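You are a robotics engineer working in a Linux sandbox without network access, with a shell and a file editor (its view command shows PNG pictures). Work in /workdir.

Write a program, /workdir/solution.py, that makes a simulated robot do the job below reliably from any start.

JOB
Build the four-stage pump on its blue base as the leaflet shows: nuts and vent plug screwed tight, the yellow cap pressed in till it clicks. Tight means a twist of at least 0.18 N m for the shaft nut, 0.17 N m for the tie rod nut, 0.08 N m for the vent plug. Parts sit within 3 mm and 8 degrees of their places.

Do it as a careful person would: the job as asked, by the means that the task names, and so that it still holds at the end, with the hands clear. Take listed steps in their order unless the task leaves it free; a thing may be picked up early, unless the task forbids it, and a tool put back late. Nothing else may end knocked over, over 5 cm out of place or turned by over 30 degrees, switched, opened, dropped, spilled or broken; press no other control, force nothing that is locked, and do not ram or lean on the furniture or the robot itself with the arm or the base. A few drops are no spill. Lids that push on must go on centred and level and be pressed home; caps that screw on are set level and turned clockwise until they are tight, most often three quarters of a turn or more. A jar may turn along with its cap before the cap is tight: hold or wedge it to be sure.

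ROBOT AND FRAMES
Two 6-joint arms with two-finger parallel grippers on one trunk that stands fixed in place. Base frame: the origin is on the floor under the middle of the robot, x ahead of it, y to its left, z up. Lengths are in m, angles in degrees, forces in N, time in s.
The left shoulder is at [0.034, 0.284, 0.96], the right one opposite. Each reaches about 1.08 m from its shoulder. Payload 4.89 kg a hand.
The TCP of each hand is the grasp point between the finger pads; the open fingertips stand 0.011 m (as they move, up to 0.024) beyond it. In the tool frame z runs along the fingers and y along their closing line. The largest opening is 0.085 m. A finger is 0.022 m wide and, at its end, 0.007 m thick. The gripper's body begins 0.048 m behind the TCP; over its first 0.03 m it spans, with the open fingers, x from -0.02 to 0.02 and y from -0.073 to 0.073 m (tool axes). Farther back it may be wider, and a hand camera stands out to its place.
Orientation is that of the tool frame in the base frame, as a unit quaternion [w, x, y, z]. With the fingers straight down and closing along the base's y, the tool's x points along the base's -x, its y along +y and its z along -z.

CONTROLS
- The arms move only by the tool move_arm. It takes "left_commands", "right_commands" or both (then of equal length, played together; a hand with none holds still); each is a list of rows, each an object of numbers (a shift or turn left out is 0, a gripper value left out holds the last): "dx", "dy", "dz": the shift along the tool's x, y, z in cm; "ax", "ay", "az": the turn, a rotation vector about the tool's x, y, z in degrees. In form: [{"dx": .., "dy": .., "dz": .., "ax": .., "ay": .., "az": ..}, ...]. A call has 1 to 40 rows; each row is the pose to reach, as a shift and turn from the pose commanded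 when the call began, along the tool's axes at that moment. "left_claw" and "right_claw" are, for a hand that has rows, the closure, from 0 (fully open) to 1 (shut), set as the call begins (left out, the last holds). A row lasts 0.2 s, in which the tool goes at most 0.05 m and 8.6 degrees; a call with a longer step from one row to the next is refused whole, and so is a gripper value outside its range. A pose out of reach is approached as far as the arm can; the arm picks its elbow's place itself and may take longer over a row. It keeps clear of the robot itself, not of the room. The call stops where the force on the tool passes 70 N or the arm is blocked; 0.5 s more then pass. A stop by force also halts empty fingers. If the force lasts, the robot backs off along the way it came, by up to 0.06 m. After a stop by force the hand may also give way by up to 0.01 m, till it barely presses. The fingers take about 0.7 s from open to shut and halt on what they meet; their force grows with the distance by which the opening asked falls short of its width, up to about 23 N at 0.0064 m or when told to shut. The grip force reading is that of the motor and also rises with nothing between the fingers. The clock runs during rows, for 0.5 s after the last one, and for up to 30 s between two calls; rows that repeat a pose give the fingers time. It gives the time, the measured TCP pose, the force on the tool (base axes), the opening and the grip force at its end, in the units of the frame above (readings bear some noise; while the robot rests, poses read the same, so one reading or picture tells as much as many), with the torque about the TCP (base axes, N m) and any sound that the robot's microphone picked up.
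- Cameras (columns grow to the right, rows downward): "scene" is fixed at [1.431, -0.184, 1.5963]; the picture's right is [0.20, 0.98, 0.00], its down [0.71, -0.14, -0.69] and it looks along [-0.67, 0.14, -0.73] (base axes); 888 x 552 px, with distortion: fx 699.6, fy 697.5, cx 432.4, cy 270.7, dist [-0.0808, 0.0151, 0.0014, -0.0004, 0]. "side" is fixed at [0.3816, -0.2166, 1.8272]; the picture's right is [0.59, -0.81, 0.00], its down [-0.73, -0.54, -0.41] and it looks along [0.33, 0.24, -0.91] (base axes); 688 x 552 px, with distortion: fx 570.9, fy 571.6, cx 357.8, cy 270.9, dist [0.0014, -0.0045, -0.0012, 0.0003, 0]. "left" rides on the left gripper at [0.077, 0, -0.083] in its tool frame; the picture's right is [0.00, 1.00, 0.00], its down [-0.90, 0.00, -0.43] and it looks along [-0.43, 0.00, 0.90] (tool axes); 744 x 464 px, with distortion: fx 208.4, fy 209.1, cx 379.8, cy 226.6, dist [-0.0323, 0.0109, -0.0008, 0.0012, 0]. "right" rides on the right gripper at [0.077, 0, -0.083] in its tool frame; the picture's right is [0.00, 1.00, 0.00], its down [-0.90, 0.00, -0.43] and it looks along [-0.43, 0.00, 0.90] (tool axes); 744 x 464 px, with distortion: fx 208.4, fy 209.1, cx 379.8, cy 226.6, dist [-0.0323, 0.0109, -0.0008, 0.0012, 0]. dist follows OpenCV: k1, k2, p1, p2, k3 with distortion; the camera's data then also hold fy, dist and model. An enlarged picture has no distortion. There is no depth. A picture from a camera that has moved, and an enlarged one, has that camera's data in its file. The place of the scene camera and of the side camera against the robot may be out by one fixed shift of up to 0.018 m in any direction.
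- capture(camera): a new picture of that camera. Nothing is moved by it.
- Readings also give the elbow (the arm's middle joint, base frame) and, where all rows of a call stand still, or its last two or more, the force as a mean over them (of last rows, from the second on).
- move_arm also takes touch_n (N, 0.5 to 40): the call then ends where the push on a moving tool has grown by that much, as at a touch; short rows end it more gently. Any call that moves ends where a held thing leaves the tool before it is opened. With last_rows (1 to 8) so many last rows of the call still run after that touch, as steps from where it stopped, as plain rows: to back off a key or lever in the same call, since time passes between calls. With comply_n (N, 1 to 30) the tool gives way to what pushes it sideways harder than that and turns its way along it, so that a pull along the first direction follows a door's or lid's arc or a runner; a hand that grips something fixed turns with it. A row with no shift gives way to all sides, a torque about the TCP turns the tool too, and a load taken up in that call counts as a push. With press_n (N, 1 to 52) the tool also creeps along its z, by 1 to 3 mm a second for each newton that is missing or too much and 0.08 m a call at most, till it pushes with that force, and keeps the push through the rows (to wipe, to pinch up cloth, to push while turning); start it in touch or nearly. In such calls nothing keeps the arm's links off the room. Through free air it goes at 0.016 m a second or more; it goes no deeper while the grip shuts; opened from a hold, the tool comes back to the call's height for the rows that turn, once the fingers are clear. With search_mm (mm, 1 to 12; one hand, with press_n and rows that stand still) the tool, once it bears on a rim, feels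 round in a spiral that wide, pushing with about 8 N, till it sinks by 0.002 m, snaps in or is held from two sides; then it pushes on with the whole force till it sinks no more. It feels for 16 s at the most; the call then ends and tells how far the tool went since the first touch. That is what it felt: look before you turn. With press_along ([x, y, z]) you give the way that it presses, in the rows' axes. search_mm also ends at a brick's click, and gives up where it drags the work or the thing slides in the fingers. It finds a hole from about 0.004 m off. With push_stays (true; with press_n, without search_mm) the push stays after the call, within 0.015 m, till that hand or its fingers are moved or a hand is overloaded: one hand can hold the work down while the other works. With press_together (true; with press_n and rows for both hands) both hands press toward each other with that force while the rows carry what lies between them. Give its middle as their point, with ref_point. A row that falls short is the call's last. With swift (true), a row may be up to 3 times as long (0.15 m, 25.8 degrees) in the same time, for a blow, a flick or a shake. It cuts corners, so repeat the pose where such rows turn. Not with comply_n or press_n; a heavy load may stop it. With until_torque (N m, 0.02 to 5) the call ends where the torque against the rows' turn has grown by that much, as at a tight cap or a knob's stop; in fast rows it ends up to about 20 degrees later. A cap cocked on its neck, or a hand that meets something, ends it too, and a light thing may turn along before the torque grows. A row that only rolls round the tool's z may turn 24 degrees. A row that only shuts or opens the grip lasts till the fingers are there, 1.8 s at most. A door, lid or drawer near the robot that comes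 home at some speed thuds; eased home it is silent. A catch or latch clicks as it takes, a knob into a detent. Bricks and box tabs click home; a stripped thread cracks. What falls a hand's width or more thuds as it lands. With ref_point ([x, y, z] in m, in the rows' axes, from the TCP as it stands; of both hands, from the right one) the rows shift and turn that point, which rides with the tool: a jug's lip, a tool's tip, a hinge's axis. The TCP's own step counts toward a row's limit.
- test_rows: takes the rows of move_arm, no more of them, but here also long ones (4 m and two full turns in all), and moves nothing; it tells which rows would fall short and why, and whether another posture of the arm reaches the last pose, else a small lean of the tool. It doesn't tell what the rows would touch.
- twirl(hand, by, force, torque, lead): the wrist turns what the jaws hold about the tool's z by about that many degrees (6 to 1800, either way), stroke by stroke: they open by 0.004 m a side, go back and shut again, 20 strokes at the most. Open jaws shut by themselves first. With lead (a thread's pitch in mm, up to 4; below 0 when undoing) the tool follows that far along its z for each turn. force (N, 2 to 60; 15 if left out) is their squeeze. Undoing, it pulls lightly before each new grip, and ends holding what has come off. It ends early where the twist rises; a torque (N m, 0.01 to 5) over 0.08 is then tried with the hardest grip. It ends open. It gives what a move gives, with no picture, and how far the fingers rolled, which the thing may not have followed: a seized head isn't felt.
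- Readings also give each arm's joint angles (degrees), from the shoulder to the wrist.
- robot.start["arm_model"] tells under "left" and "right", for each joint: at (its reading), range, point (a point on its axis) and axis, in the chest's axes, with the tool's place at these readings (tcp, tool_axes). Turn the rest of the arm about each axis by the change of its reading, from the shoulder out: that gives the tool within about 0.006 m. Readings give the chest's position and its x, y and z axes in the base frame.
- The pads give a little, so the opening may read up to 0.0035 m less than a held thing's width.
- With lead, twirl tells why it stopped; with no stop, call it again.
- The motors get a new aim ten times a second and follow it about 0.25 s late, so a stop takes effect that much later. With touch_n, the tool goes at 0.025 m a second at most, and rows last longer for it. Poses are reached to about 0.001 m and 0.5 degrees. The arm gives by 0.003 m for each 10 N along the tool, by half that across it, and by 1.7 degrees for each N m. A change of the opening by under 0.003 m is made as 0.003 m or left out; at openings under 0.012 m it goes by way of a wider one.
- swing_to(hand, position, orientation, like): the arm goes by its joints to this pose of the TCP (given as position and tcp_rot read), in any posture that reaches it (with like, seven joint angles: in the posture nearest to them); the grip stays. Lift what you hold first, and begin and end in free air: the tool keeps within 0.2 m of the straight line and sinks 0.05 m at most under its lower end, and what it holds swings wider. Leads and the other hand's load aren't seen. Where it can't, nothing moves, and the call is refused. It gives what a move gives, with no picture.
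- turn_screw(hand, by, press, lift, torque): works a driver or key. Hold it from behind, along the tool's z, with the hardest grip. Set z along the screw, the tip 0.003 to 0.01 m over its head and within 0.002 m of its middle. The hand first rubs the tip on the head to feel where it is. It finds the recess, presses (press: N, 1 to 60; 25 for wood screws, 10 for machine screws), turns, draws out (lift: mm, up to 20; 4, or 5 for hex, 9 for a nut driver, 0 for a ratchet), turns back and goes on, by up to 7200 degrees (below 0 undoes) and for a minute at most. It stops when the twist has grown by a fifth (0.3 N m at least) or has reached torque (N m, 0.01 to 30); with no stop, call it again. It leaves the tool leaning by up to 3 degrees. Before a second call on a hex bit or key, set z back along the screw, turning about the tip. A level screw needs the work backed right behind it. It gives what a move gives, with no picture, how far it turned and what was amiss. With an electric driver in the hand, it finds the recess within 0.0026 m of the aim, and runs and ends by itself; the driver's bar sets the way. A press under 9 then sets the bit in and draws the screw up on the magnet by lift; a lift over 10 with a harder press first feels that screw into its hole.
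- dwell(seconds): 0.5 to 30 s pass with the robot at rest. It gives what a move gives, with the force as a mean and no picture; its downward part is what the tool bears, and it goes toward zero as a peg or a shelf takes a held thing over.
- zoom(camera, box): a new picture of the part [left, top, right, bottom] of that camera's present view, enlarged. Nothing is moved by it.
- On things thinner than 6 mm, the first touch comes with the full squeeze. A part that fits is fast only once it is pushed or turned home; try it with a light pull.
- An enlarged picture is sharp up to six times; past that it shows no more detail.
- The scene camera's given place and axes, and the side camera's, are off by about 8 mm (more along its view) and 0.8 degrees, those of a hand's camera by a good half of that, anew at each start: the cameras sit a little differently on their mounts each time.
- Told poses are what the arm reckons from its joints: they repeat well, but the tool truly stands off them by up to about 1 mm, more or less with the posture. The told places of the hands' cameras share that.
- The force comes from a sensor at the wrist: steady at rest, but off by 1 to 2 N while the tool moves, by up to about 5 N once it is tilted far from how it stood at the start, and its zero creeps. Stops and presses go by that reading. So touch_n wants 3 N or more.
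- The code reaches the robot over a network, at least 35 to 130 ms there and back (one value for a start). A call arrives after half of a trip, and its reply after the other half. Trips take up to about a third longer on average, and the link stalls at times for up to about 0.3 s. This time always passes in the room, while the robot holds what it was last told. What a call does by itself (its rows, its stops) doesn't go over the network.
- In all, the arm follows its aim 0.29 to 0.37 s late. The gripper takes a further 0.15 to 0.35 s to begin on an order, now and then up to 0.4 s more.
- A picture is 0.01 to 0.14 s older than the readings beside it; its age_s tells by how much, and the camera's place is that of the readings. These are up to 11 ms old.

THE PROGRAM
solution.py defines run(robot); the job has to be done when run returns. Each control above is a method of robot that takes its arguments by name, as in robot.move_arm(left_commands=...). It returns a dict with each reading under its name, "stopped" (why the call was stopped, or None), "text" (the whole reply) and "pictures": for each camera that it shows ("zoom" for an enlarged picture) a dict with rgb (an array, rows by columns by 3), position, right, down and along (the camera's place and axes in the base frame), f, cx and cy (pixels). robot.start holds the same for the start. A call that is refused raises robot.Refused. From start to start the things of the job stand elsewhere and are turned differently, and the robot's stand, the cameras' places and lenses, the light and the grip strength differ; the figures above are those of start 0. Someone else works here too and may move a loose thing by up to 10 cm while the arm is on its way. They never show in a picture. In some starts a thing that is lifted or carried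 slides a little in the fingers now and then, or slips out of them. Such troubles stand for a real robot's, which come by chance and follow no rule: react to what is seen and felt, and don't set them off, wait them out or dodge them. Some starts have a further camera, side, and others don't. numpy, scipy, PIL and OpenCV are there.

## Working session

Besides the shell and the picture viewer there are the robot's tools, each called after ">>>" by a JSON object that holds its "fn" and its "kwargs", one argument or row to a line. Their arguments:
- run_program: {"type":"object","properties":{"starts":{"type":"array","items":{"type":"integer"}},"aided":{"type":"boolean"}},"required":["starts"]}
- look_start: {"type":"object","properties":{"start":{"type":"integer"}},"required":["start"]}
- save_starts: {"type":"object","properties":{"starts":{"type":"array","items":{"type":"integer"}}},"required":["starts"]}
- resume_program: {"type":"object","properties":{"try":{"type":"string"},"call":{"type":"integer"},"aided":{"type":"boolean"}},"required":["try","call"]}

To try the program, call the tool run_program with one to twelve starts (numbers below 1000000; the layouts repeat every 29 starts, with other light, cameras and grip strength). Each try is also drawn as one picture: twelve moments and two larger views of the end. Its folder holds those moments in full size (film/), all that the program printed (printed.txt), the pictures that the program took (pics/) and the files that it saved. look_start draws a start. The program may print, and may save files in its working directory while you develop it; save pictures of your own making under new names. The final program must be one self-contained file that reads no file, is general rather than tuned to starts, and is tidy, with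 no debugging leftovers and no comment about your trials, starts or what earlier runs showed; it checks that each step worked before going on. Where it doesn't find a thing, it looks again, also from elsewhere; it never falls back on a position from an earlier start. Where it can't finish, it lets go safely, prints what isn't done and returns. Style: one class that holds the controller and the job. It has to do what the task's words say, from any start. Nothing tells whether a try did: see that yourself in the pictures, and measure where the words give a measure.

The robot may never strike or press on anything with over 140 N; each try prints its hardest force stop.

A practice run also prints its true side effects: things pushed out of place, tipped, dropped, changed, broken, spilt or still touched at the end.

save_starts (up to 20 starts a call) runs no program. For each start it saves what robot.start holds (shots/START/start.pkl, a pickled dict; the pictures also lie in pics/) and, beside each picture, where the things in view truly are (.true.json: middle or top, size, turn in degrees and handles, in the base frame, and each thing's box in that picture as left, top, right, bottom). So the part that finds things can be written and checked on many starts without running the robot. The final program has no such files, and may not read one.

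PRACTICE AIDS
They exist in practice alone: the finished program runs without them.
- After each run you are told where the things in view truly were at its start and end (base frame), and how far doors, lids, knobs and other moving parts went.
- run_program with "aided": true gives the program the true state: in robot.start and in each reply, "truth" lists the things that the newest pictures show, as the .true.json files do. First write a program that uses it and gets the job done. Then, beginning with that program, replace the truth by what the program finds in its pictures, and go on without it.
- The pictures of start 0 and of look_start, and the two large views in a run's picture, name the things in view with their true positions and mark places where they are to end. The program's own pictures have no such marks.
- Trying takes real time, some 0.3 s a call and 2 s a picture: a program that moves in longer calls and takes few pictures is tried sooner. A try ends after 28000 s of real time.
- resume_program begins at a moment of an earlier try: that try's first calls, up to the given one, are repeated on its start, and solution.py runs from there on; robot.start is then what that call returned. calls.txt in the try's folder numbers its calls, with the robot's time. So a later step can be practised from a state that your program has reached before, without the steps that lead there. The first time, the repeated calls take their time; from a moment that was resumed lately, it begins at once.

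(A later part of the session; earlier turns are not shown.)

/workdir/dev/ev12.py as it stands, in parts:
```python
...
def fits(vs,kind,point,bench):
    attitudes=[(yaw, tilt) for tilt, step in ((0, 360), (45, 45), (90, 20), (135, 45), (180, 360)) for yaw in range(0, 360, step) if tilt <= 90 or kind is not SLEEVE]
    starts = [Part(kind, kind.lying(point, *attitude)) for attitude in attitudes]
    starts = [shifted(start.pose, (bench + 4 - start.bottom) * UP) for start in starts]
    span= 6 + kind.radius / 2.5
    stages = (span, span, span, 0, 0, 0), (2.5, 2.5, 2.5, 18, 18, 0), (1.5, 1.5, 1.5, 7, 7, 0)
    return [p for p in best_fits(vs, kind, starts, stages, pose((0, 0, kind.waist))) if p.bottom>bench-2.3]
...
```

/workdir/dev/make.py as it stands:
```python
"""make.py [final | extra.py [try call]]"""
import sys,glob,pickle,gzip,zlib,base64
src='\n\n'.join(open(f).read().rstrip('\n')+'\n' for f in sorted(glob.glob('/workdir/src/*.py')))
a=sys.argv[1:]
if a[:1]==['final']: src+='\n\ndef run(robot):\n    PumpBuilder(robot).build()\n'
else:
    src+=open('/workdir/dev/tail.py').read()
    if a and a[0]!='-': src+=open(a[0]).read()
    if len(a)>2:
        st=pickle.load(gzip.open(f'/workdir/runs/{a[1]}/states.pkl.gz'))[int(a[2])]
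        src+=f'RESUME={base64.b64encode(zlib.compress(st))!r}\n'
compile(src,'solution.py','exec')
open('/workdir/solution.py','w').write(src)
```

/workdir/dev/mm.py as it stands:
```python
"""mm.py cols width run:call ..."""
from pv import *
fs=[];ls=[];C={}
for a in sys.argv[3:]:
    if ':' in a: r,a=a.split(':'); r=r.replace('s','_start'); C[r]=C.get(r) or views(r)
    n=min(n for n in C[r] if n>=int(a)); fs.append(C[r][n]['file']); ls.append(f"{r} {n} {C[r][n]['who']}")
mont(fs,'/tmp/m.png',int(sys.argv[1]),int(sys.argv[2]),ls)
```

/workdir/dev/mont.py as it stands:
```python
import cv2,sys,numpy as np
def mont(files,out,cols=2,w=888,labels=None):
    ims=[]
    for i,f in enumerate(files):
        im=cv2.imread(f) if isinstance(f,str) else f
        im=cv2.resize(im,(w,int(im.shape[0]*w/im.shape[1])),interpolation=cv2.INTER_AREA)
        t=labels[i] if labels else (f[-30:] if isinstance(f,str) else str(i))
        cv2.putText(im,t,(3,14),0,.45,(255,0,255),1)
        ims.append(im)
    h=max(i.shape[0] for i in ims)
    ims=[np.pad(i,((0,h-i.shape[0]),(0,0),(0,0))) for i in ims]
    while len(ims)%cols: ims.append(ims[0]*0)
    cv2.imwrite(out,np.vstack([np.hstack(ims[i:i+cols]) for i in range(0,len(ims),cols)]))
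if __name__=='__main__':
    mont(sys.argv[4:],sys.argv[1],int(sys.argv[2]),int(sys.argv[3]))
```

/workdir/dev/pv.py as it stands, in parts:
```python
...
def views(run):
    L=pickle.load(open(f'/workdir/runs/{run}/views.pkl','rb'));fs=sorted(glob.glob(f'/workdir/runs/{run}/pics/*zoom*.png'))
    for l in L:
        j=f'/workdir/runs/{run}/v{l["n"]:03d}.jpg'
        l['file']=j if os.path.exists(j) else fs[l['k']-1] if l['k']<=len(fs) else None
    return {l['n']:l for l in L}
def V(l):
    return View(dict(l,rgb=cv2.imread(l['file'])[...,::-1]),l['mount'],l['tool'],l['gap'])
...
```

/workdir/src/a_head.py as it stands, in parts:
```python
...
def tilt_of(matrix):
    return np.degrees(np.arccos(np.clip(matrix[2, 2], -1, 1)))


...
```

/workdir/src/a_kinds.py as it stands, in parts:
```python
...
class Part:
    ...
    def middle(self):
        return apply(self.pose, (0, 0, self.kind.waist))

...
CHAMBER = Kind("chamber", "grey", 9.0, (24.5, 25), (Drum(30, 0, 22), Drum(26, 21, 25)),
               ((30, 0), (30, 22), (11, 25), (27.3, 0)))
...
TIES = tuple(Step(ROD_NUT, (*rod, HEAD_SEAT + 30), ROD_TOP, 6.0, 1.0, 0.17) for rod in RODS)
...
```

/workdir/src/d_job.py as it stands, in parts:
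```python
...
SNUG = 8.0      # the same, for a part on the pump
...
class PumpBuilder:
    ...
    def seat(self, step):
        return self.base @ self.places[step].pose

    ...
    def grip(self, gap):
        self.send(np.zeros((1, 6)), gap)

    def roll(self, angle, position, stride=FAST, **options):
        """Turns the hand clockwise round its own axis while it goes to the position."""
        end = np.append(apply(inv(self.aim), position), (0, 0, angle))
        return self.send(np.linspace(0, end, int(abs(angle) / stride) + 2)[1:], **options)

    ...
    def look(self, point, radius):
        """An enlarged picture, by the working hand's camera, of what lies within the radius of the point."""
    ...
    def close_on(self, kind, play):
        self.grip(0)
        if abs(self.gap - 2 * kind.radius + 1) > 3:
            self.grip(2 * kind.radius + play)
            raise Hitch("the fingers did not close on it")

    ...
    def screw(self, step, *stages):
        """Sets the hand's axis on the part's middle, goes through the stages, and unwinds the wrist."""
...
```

```bash
cd /workdir; cat > dev/x5.py <<'E'
class Job(Dev):
    def yaw(self,step):
        p=self.seat(step)[:3,3]; self.look(p,60); T=self.readings['truth']; T=T['things'] if isinstance(T,dict) else T
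        T=[t for t in T if 'nut' in t['name']]
        return min(T,key=lambda t:norm(np.array(t['centre'])*1000-p))['yaw'] if T else None
    def probe(self,step,centre):
        out=[f'start {self.yaw(step)}']
        for th,stride,ang in ((0,9,60),(0.19,9,120),(0.19,9,120),(0.19,9,120),(0.3,9,120),(0.19,9,120),(0,9,12),(0.19,3,100),(0.19,3,100),(0.19,23,120),(0.19,23,120),(0,9,60)):
            self.roll(self.wrist-60-np.random.uniform(0,30),centre); idle=self.twist; self.close_on(step.kind,SNUG); y=self.wrist; t0=self.twist
            r=self.roll(ang,centre,stride,**(dict(until_torque=th+max(0,idle-t0)) if th else {})); a=round(y-self.wrist); t=round(self.twist-idle,2)
            self.grip(2*step.kind.radius+SNUG); out.append(f'{th}/{stride}{"*" if r else "~"}{a} T{t} -> {self.yaw(step)}')
        print(' | '.join(out))
    def build(self):
        for s in TIES: self.screw(s,self.probe)
E
N=$(grep "^STEP 16" runs/017_start13/log.txt | head -1 | awk '{print $NF}'); echo $N; python3 dev/make.py dev/x5.py 017_start13 $N
```

```text
458
```

>>> {"fn": "resume_program", "kwargs": {
  "try": "017_start13",
  "call": 458,
  "aided": true
}}

```text
start 13: the program ran to its end; ended at 1140 s after 130 calls; force stops 0; side effects: none; picture: runs/019_start13/film.png
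truly, at the start (base frame, m): stage impeller middle [0.661, 0.238, 0.745], turned 15.0 degrees; stage sleeve middle [0.822, 0.24, 0.745], turned 175.0 degrees; stage chamber middle [0.933, -0.1, 0.752], turned -21.0 degrees; stage impeller middle [0.836, 0.4, 0.745], turned 79.0 degrees; stage sleeve middle [0.804, 0.475, 0.745], turned 100.0 degrees; stage chamber middle [0.66, -0.117, 0.752], turned -153.0 degrees; stage impeller middle [0.725, 0.495, 0.745], turned 157.0 degrees; stage sleeve middle [0.739, 0.153, 0.745], turned 141.0 degrees; stage chamber middle [0.686, -0.017, 0.752], turned -98.0 degrees; stage impeller middle [0.99, 0.496, 0.745], turned 38.0 degrees; stage sleeve middle [0.64, 0.178, 0.745], turned -39.0 degrees; stage chamber middle [0.978, -0.202, 0.752], turned 50.0 degrees; discharge head middle [0.724, -0.336, 0.76], turned 27.0 degrees; shaft nut middle [0.673, 0.361, 0.747], turned -165.0 degrees; tie rod nut middle [0.769, 0.413, 0.747], turned 97.0 degrees; tie rod nut middle [0.816, -0.024, 0.747], turned -127.0 degrees
truly, at the end (base frame, m): stage impeller middle [0.835, 0.1, 0.831], turned -36.0 degrees; stage sleeve middle [0.835, 0.1, 0.798], turned 129.0 degrees; stage chamber middle [0.835, 0.099, 0.856], turned 40.0 degrees; stage impeller middle [0.835, 0.1, 0.809], turned 39.0 degrees; stage sleeve middle [0.835, 0.1, 0.864], turned 51.0 degrees; stage chamber middle [0.835, 0.099, 0.79], turned 168.0 degrees; stage impeller middle [0.835, 0.1, 0.787], turned -153.0 degrees; stage sleeve middle [0.835, 0.1, 0.82], turned 102.0 degrees; stage chamber middle [0.835, 0.099, 0.812], turned -137.0 degrees; stage impeller middle [0.835, 0.1, 0.853], turned -22.0 degrees; stage sleeve middle [0.835, 0.1, 0.842], turned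 -89.0 degrees; stage chamber middle [0.835, 0.1, 0.834], turned 111.0 degrees; discharge head middle [0.835, 0.1, 0.886], turned -90.0 degrees; shaft nut middle [0.835, 0.1, 0.877], turned -139.0 degrees; tie rod nut middle [0.835, 0.147, 0.903], turned 8.0 degrees; tie rod nut middle [0.835, 0.053, 0.903], turned -123.0 degrees
start 7.0 | 0/9~60 T0.11 -> 7.0 | 0.19/9*1 T-0.16 -> 7.0 | 0.19/9*11 T-0.29 -> 7.0 | 0.19/9*0 T-0.13 -> 7.0 | 0.3/9*14 T-0.13 -> 7.0 | 0.19/9*1 T-0.19 -> 7.0 | 0/9~11 T0.22 -> 7.0 | 0.19/3*0 T-0.1 -> 7.0 | 0.19/3*9 T-0.23 -> 8.0 | 0.19/23*1 T-0.16 -> 8.0 | 0.19/23*4 T-0.25 -> 8.0 | 0/9~60 T0.13 -> 8.0
start -93.0 | 0/9~59 T0.23 -> -111.0 | 0.19/9*7 T-0.22 -> -113.0 | 0.19/9*6 T-0.32 -> -114.0 | 0.19/9*2 T-0.24 -> -109.0 | 0.3/9*2 T-0.19 -> -114.0 | 0.19/9*0 T-0.1 -> -117.0 | 0/9~12 T0.13 -> -117.0 | 0.19/3*5 T-0.21 -> -116.0 | 0.19/3*2 T-0.28 -> -116.0 | 0.19/23*5 T-0.33 -> -121.0 | 0.19/23*5 T-0.19 -> -123.0 | 0/9~60 T0.16 -> -123.0
fitted 16 calls 588 t 1139.7 cpu 3
```

```bash
cd /workdir; python3 dev/make.py dev/x4.py
```

```text
(no output)
```

>>> {"fn": "run_program", "kwargs": {
  "starts": [1,8,3,5,2],
  "aided": true
}}

```text
start 1: the program ran to its end; ended at 4764 s after 1954 calls; force stops 0; side effects: ms chamber2 on the floor; picture: runs/020_start1/film.png
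truly, at the start (base frame, m): stage impeller middle [0.772, 0.135, 0.745], turned 12.0 degrees; stage sleeve middle [0.933, 0.223, 0.745], turned 126.0 degrees; stage chamber middle [0.663, -0.278, 0.752], turned -83.0 degrees; stage impeller middle [0.928, 0.293, 0.745], turned -63.0 degrees; stage sleeve middle [0.93, 0.119, 0.745], turned 16.0 degrees; stage chamber middle [0.924, -0.458, 0.752], turned -37.0 degrees; stage impeller middle [0.727, -0.002, 0.745], turned 97.0 degrees; stage sleeve middle [1.047, 0.293, 0.745], turned 91.0 degrees; stage chamber middle [0.782, -0.14, 0.752], turned -33.0 degrees; stage impeller middle [0.657, 0.077, 0.745], turned -60.0 degrees; stage sleeve middle [0.642, 0.263, 0.745], turned 56.0 degrees; stage chamber middle [0.685, -0.175, 0.752], turned -103.0 degrees; discharge head middle [0.93, -0.265, 0.76], turned 1.0 degrees; shaft nut middle [0.974, 0.391, 0.747], turned 98.0 degrees; tie rod nut middle [0.956, 0.077, 0.747], turned -67.0 degrees; tie rod nut middle [0.906, -0.177, 0.747], turned -32.0 degrees
truly, at the end (base frame, m): stage impeller middle [0.835, 0.0, 0.809], turned -29.0 degrees; stage sleeve middle [0.835, 0.0, 0.798], turned -143.0 degrees; stage chamber middle [0.836, 0.001, 0.834], turned -133.0 degrees; stage impeller middle [0.836, 0.0, 0.787], turned -14.0 degrees; stage sleeve middle [0.836, 0.0, 0.82], turned 56.0 degrees; stage chamber middle [0.835, 0.001, 0.812], turned -78.0 degrees; stage impeller middle [0.835, 0.0, 0.853], turned -16.0 degrees; stage sleeve middle [0.835, 0.0, 0.842], turned 141.0 degrees; stage chamber middle [0.282, -0.104, 0.012], turned -81.0 degrees; stage impeller middle [0.835, 0.0, 0.831], turned -58.0 degrees; stage sleeve middle [0.808, 0.038, 0.757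], turned 90.0 degrees; stage chamber middle [0.835, 0.0, 0.79], turned -64.0 degrees; discharge head middle [0.93, -0.265, 0.76], turned 1.0 degrees; shaft nut middle [0.974, 0.391, 0.747], turned 98.0 degrees; tie rod nut middle [0.956, 0.077, 0.747], turned -67.0 degrees; tie rod nut middle [0.906, -0.177, 0.747], turned -32.0 degrees
impeller: forced drop
sleeve: forced drop
sleeve: forced drop
chamber: forced drop
impeller: forced drop
impeller: it is no longer where it was
sleeve: no hand can bring it to its place
sleeve: no hand can bring it to its place
sleeve: no hand can bring it to its place
sleeve: no hand can bring it to its place
sleeve: no hand can bring it to its place
sleeve: none is to be seen
Traceback (most recent call last):
  File "solution.py", line 1558, in fit
    try: return super().fit(step)
                ~~~~~~~~~~~^^^^^^
  File "solution.py", line 1469, in fit
    self.fetch(step)
    ~~~~~~~~~~^^^^^^
  File "solution.py", line 1310, in fetch
    plan = self.next_plan(step)
  File "solution.py", line 1205, in next_plan
    parts, stances = self.candidates(step.kind), self.stances(step)
                     ~~~~~~~~~~~~~~~^^^^^^^^^^^
  File "solution.py", line 1118, in candidates
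    raise Hitch("none is to be seen")
<run_path>.Hitch: none is to be seen

During handling of the above exception, another exception occurred:

Traceback (most recent call last):
  File "solution.py", line 1594, in run
    d.build()
    ~~~~~~~^^
  File "solution.py", line 1505, in build
    self.persist(step.kind.name, partial(self.fit, step))
    ~~~~~~~~~~~~^^^^^^^^^^^^^^^^^^^^^^^^^^^^^^^^^^^^^^^^^
  File "solution.py", line 1494, in persist
    return action()
  File "solution.py", line 1619, in fit
    super().fit(step)
    ~~~~~~~~~~~^^^^^^
  File "solution.py", line 1562, in fit
    if self.lost > 1: raise SystemError('lost')
                      ^^^^^^^^^^^^^^^^^^^^^^^^^
SystemError: lost
fitted 10 calls 1954 t 4764.1 cpu 691

start 8: the program ran to its end; ended at 1434 s after 686 calls; force stops 0; side effects: none; picture: runs/020_start8/film.png
truly, at the start (base frame, m): stage impeller middle [0.681, 0.16, 0.745], turned -139.0 degrees; stage sleeve middle [0.782, 0.358, 0.745], turned -132.0 degrees; stage chamber middle [0.952, -0.005, 0.752], turned -52.0 degrees; stage impeller middle [0.67, 0.363, 0.745], turned 88.0 degrees; stage sleeve middle [0.796, 0.319, 0.745], turned 42.0 degrees; stage chamber middle [0.746, -0.384, 0.752], turned 176.0 degrees; stage impeller middle [0.811, 0.199, 0.745], turned 160.0 degrees; stage sleeve middle [0.692, 0.065, 0.745], turned 94.0 degrees; stage chamber middle [0.691, -0.03, 0.752], turned -66.0 degrees; stage impeller middle [0.943, 0.407, 0.745], turned -119.0 degrees; stage sleeve middle [0.894, 0.479, 0.745], turned -135.0 degrees; stage chamber middle [0.785, -0.224, 0.752], turned 11.0 degrees; discharge head middle [0.923, -0.365, 0.76], turned 52.0 degrees; shaft nut middle [0.757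, 0.266, 0.747], turned 67.0 degrees; tie rod nut middle [0.93, -0.122, 0.747], turned 4.0 degrees; tie rod nut middle [0.92, 0.08, 0.747], turned -110.0 degrees
truly, at the end (base frame, m): stage impeller middle [0.835, 0.05, 0.809], turned 180.0 degrees; stage sleeve middle [0.782, 0.358, 0.745], turned -132.0 degrees; stage chamber middle [0.835, 0.05, 0.885], turned 22.0 degrees; stage impeller middle [0.835, 0.05, 0.787], turned 47.0 degrees; stage sleeve middle [0.796, 0.319, 0.745], turned 42.0 degrees; stage chamber middle [0.87, 0.268, 0.77], turned 90.0 degrees; stage impeller middle [0.811, 0.199, 0.745], turned 160.0 degrees; stage sleeve middle [0.835, 0.049, 0.82], turned 56.0 degrees; stage chamber middle [0.835, 0.05, 0.79], turned -106.0 degrees; stage impeller middle [0.943, 0.407, 0.745], turned -119.0 degrees; stage sleeve middle [0.835, 0.049, 0.798], turned -171.0 degrees; stage chamber middle [0.831, 0.046, 0.858], turned 29.0 degrees; discharge head middle [0.923, -0.365, 0.76], turned 52.0 degrees; shaft nut middle [0.757, 0.266, 0.747], turned 67.0 degrees; tie rod nut middle [0.93, -0.122, 0.747], turned 4.0 degrees; tie rod nut middle [0.92, 0.08, 0.747], turned -110.0 degrees
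chamber: forced drop
chamber: it is not on its seat
chamber: no hand can bring it to its place
chamber: it is caught over its seat
chamber: it is caught over its seat
chamber: it is caught over its seat
chamber: it is caught over its seat
chamber: it is caught over its seat
Not fitted: chamber, impeller, sleeve, chamber, impeller, sleeve, chamber, shaft nut, discharge head, tie rod nut, tie rod nut, vent plug, cap
fitted 5 calls 686 t 1433.7 cpu 191

start 3: the program ran to its end; ended at 1268 s after 526 calls; force stops 0; side effects: ms impeller0 on the floor; picture: runs/020_start3/film.png
truly, at the start (base frame, m): stage impeller middle [0.961, 0.412, 0.745], turned 71.0 degrees; stage sleeve middle [0.854, 0.236, 0.745], turned 92.0 degrees; stage chamber middle [0.762, -0.189, 0.752], turned 165.0 degrees; stage impeller middle [0.775, 0.176, 0.745], turned -26.0 degrees; stage sleeve middle [0.708, 0.033, 0.745], turned 170.0 degrees; stage chamber middle [0.656, -0.231, 0.752], turned 47.0 degrees; stage impeller middle [0.699, 0.132, 0.745], turned 106.0 degrees; stage sleeve middle [0.655, 0.261, 0.745], turned 28.0 degrees; stage chamber middle [0.689, -0.102, 0.752], turned -5.0 degrees; stage impeller middle [0.964, 0.225, 0.745], turned 177.0 degrees; stage sleeve middle [0.745, 0.241, 0.745], turned -30.0 degrees; stage chamber middle [0.946, -0.016, 0.752], turned -161.0 degrees; discharge head middle [0.922, -0.145, 0.76], turned 24.0 degrees; shaft nut middle [0.781, 0.451, 0.747], turned -124.0 degrees; tie rod nut middle [0.633, 0.105, 0.747], turned 141.0 degrees; tie rod nut middle [0.64, 0.053, 0.747], turned -51.0 degrees
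truly, at the end (base frame, m): stage impeller middle [-2.103, -5.169, 0.024], turned -119.0 degrees; stage sleeve middle [0.835, 0.05, 0.82], turned 132.0 degrees; stage chamber middle [0.835, 0.05, 0.834], turned -61.0 degrees; stage impeller middle [0.835, 0.05, 0.787], turned -69.0 degrees; stage sleeve middle [0.835, 0.05, 0.798], turned 140.0 degrees; stage chamber middle [0.835, 0.05, 0.79], turned 88.0 degrees; stage impeller middle [0.835, 0.05, 0.809], turned 140.0 degrees; stage sleeve middle [0.835, 0.05, 0.842], turned 79.0 degrees; stage chamber middle [0.835, 0.05, 0.812], turned 34.0 degrees; stage impeller middle [0.835, 0.05, 0.831], turned -38.0 degrees; stage sleeve middle [0.745, 0.241, 0.745], turned -30.0 degrees; stage chamber middle [0.946, -0.016, 0.752], turned -161.0 degrees; discharge head middle [0.922, -0.145, 0.76], turned 24.0 degrees; shaft nut middle [0.781, 0.451, 0.747], turned -124.0 degrees; tie rod nut middle [0.633, 0.105, 0.747], turned 141.0 degrees; tie rod nut middle [0.64, 0.053, 0.747], turned -51.0 degrees
impeller: it slipped out of the fingers
impeller: the fingers did not close on it
chamber: it slipped out of the fingers
impeller: forced drop
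impeller: it slipped out of the fingers
impeller: forced drop
chamber: forced drop
impeller: none is to be seen
Traceback (most recent call last):
  File "solution.py", line 1558, in fit
    try: return super().fit(step)
                ~~~~~~~~~~~^^^^^^
  File "solution.py", line 1469, in fit
    self.fetch(step)
    ~~~~~~~~~~^^^^^^
  File "solution.py", line 1310, in fetch
    plan = self.next_plan(step)
  File "solution.py", line 1205, in next_plan
    parts, stances = self.candidates(step.kind), self.stances(step)
                     ~~~~~~~~~~~~~~~^^^^^^^^^^^
  File "solution.py", line 1118, in candidates
    raise Hitch("none is to be seen")
<run_path>.Hitch: none is to be seen

During handling of the above exception, another exception occurred:

Traceback (most recent call last):
  File "solution.py", line 1594, in run
    d.build()
    ~~~~~~~^^
  File "solution.py", line 1505, in build
    self.persist(step.kind.name, partial(self.fit, step))
    ~~~~~~~~~~~~^^^^^^^^^^^^^^^^^^^^^^^^^^^^^^^^^^^^^^^^^
  File "solution.py", line 1494, in persist
    return action()
  File "solution.py", line 1619, in fit
    super().fit(step)
    ~~~~~~~~~~~^^^^^^
  File "solution.py", line 1562, in fit
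    if self.lost > 1: raise SystemError('lost')
                      ^^^^^^^^^^^^^^^^^^^^^^^^^
SystemError: lost
fitted 9 calls 526 t 1267.6 cpu 218

start 5: the program ran to its end; ended at 579 s after 269 calls; force stops 0; side effects: none; picture: runs/020_start5/film.png
truly, at the start (base frame, m): stage impeller middle [1.101, 0.366, 0.745], turned 122.0 degrees; stage sleeve middle [0.82, 0.211, 0.745], turned -155.0 degrees; stage chamber middle [0.675, 0.107, 0.752], turned 76.0 degrees; stage impeller middle [0.891, 0.394, 0.745], turned 174.0 degrees; stage sleeve middle [0.942, -0.06, 0.745], turned -133.0 degrees; stage chamber middle [0.695, -0.418, 0.752], turned -17.0 degrees; stage impeller middle [0.806, 0.376, 0.745], turned -71.0 degrees; stage sleeve middle [0.878, 0.291, 0.745], turned 27.0 degrees; stage chamber middle [0.692, -0.134, 0.752], turned -163.0 degrees; stage impeller middle [0.798, 0.306, 0.745], turned 88.0 degrees; stage sleeve middle [0.685, 0.401, 0.745], turned 64.0 degrees; stage chamber middle [0.975, -0.336, 0.752], turned -110.0 degrees; discharge head middle [0.852, -0.167, 0.76], turned 6.0 degrees; shaft nut middle [0.77, 0.228, 0.747], turned -129.0 degrees; tie rod nut middle [0.744, 0.357, 0.747], turned -15.0 degrees; tie rod nut middle [0.776, -0.063, 0.747], turned 167.0 degrees
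truly, at the end (base frame, m): stage impeller middle [1.101, 0.366, 0.745], turned 122.0 degrees; stage sleeve middle [0.82, 0.211, 0.745], turned -155.0 degrees; stage chamber middle [0.675, 0.107, 0.752], turned 76.0 degrees; stage impeller middle [0.835, 0.05, 0.814], turned -147.0 degrees; stage sleeve middle [0.942, -0.06, 0.745], turned -133.0 degrees; stage chamber middle [0.695, -0.418, 0.752], turned -17.0 degrees; stage impeller middle [0.833, 0.073, 0.79], turned 131.0 degrees; stage sleeve middle [0.878, 0.291, 0.745], turned 27.0 degrees; stage chamber middle [0.692, -0.134, 0.752], turned -163.0 degrees; stage impeller middle [0.798, 0.306, 0.745], turned 88.0 degrees; stage sleeve middle [0.685, 0.401, 0.745], turned 64.0 degrees; stage chamber middle [0.975, -0.336, 0.752], turned -110.0 degrees; discharge head middle [0.852, -0.167, 0.76], turned 6.0 degrees; shaft nut middle [0.77, 0.228, 0.747], turned -129.0 degrees; tie rod nut middle [0.744, 0.357, 0.747], turned -15.0 degrees; tie rod nut middle [0.776, -0.063, 0.747], turned 167.0 degrees
impeller: forced drop
impeller: it is caught over its seat
impeller: it is caught over its seat
impeller: it is caught over its seat
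impeller: it is caught over its seat
impeller: it is caught over its seat
impeller: it is caught over its seat
impeller: it is caught over its seat
Not fitted: impeller, sleeve, chamber, impeller, sleeve, chamber, impeller, sleeve, chamber, impeller, sleeve, chamber, shaft nut, discharge head, tie rod nut, tie rod nut, vent plug, cap
fitted 0 calls 269 t 578.5 cpu 99

start 2: the program ran to its end; ended at 3897 s after 1497 calls; force stops 0; side effects: ms chamber1 on the floor; ms chamber2 on the floor; picture: runs/020_start2/film.png
truly, at the start (base frame, m): stage impeller middle [0.868, 0.432, 0.745], turned -22.0 degrees; stage sleeve middle [0.911, 0.104, 0.745], turned -53.0 degrees; stage chamber middle [0.946, -0.095, 0.752], turned 4.0 degrees; stage impeller middle [0.724, 0.242, 0.745], turned 78.0 degrees; stage sleeve middle [0.672, 0.117, 0.745], turned -127.0 degrees; stage chamber middle [0.721, -0.144, 0.752], turned -174.0 degrees; stage impeller middle [0.724, 0.049, 0.745], turned 160.0 degrees; stage sleeve middle [0.657, 0.348, 0.745], turned 95.0 degrees; stage chamber middle [1.011, -0.306, 0.752], turned 1.0 degrees; stage impeller middle [0.91, 0.229, 0.745], turned -7.0 degrees; stage sleeve middle [0.736, 0.351, 0.745], turned -128.0 degrees; stage chamber middle [0.807, -0.037, 0.752], turned 152.0 degrees; discharge head middle [0.822, -0.166, 0.76], turned 75.0 degrees; shaft nut middle [0.958, 0.316, 0.747], turned -177.0 degrees; tie rod nut middle [0.928, 0.011, 0.747], turned -91.0 degrees; tie rod nut middle [0.8, 0.261, 0.747], turned 12.0 degrees
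truly, at the end (base frame, m): stage impeller middle [0.835, 0.1, 0.809], turned -17.0 degrees; stage sleeve middle [0.835, 0.1, 0.82], turned 116.0 degrees; stage chamber middle [0.835, 0.1, 0.812], turned 65.0 degrees; stage impeller middle [0.724, 0.242, 0.745], turned 78.0 degrees; stage sleeve middle [0.835, 0.099, 0.798], turned -38.0 degrees; stage chamber middle [0.236, 0.195, 0.012], turned -73.0 degrees; stage impeller middle [0.835, 0.1, 0.787], turned 123.0 degrees; stage sleeve middle [0.835, 0.1, 0.842], turned 145.0 degrees; stage chamber middle [-0.445, 0.218, 0.03], turned 5.0 degrees; stage impeller middle [0.835, 0.1, 0.831], turned 41.0 degrees; stage sleeve middle [0.836, 0.18, 0.749], turned 6.0 degrees; stage chamber middle [0.835, 0.1, 0.79], turned -169.0 degrees; discharge head middle [0.822, -0.166, 0.76], turned 75.0 degrees; shaft nut middle [0.958, 0.316, 0.747], turned -177.0 degrees; tie rod nut middle [0.928, 0.011, 0.747], turned -91.0 degrees; tie rod nut middle [0.8, 0.261, 0.747], turned 12.0 degrees
sleeve: forced drop
chamber: forced drop
impeller: forced drop
sleeve: forced drop
chamber: forced drop
chamber: none is to be seen
chamber: it is no longer where it was
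Traceback (most recent call last):
  File "solution.py", line 1558, in fit
    try: return super().fit(step)
                ~~~~~~~~~~~^^^^^^
  File "solution.py", line 1469, in fit
    self.fetch(step)
    ~~~~~~~~~~^^^^^^
  File "solution.py", line 1310, in fetch
    plan = self.next_plan(step)
  File "solution.py", line 1205, in next_plan
    parts, stances = self.candidates(step.kind), self.stances(step)
                     ~~~~~~~~~~~~~~~^^^^^^^^^^^
  File "solution.py", line 1118, in candidates
    raise Hitch("none is to be seen")
<run_path>.Hitch: none is to be seen

During handling of the above exception, another exception occurred:

Traceback (most recent call last):
  File "solution.py", line 1594, in run
    d.build()
    ~~~~~~~^^
  File "solution.py", line 1505, in build
    self.persist(step.kind.name, partial(self.fit, step))
    ~~~~~~~~~~~~^^^^^^^^^^^^^^^^^^^^^^^^^^^^^^^^^^^^^^^^^
  File "solution.py", line 1494, in persist
    return action()
  File "solution.py", line 1619, in fit
    super().fit(step)
    ~~~~~~~~~~~^^^^^^
  File "solution.py", line 1562, in fit
    if self.lost > 1: raise SystemError('lost')
                      ^^^^^^^^^^^^^^^^^^^^^^^^^
SystemError: lost
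fitted 8 calls 1497 t 3897.2 cpu 707
```

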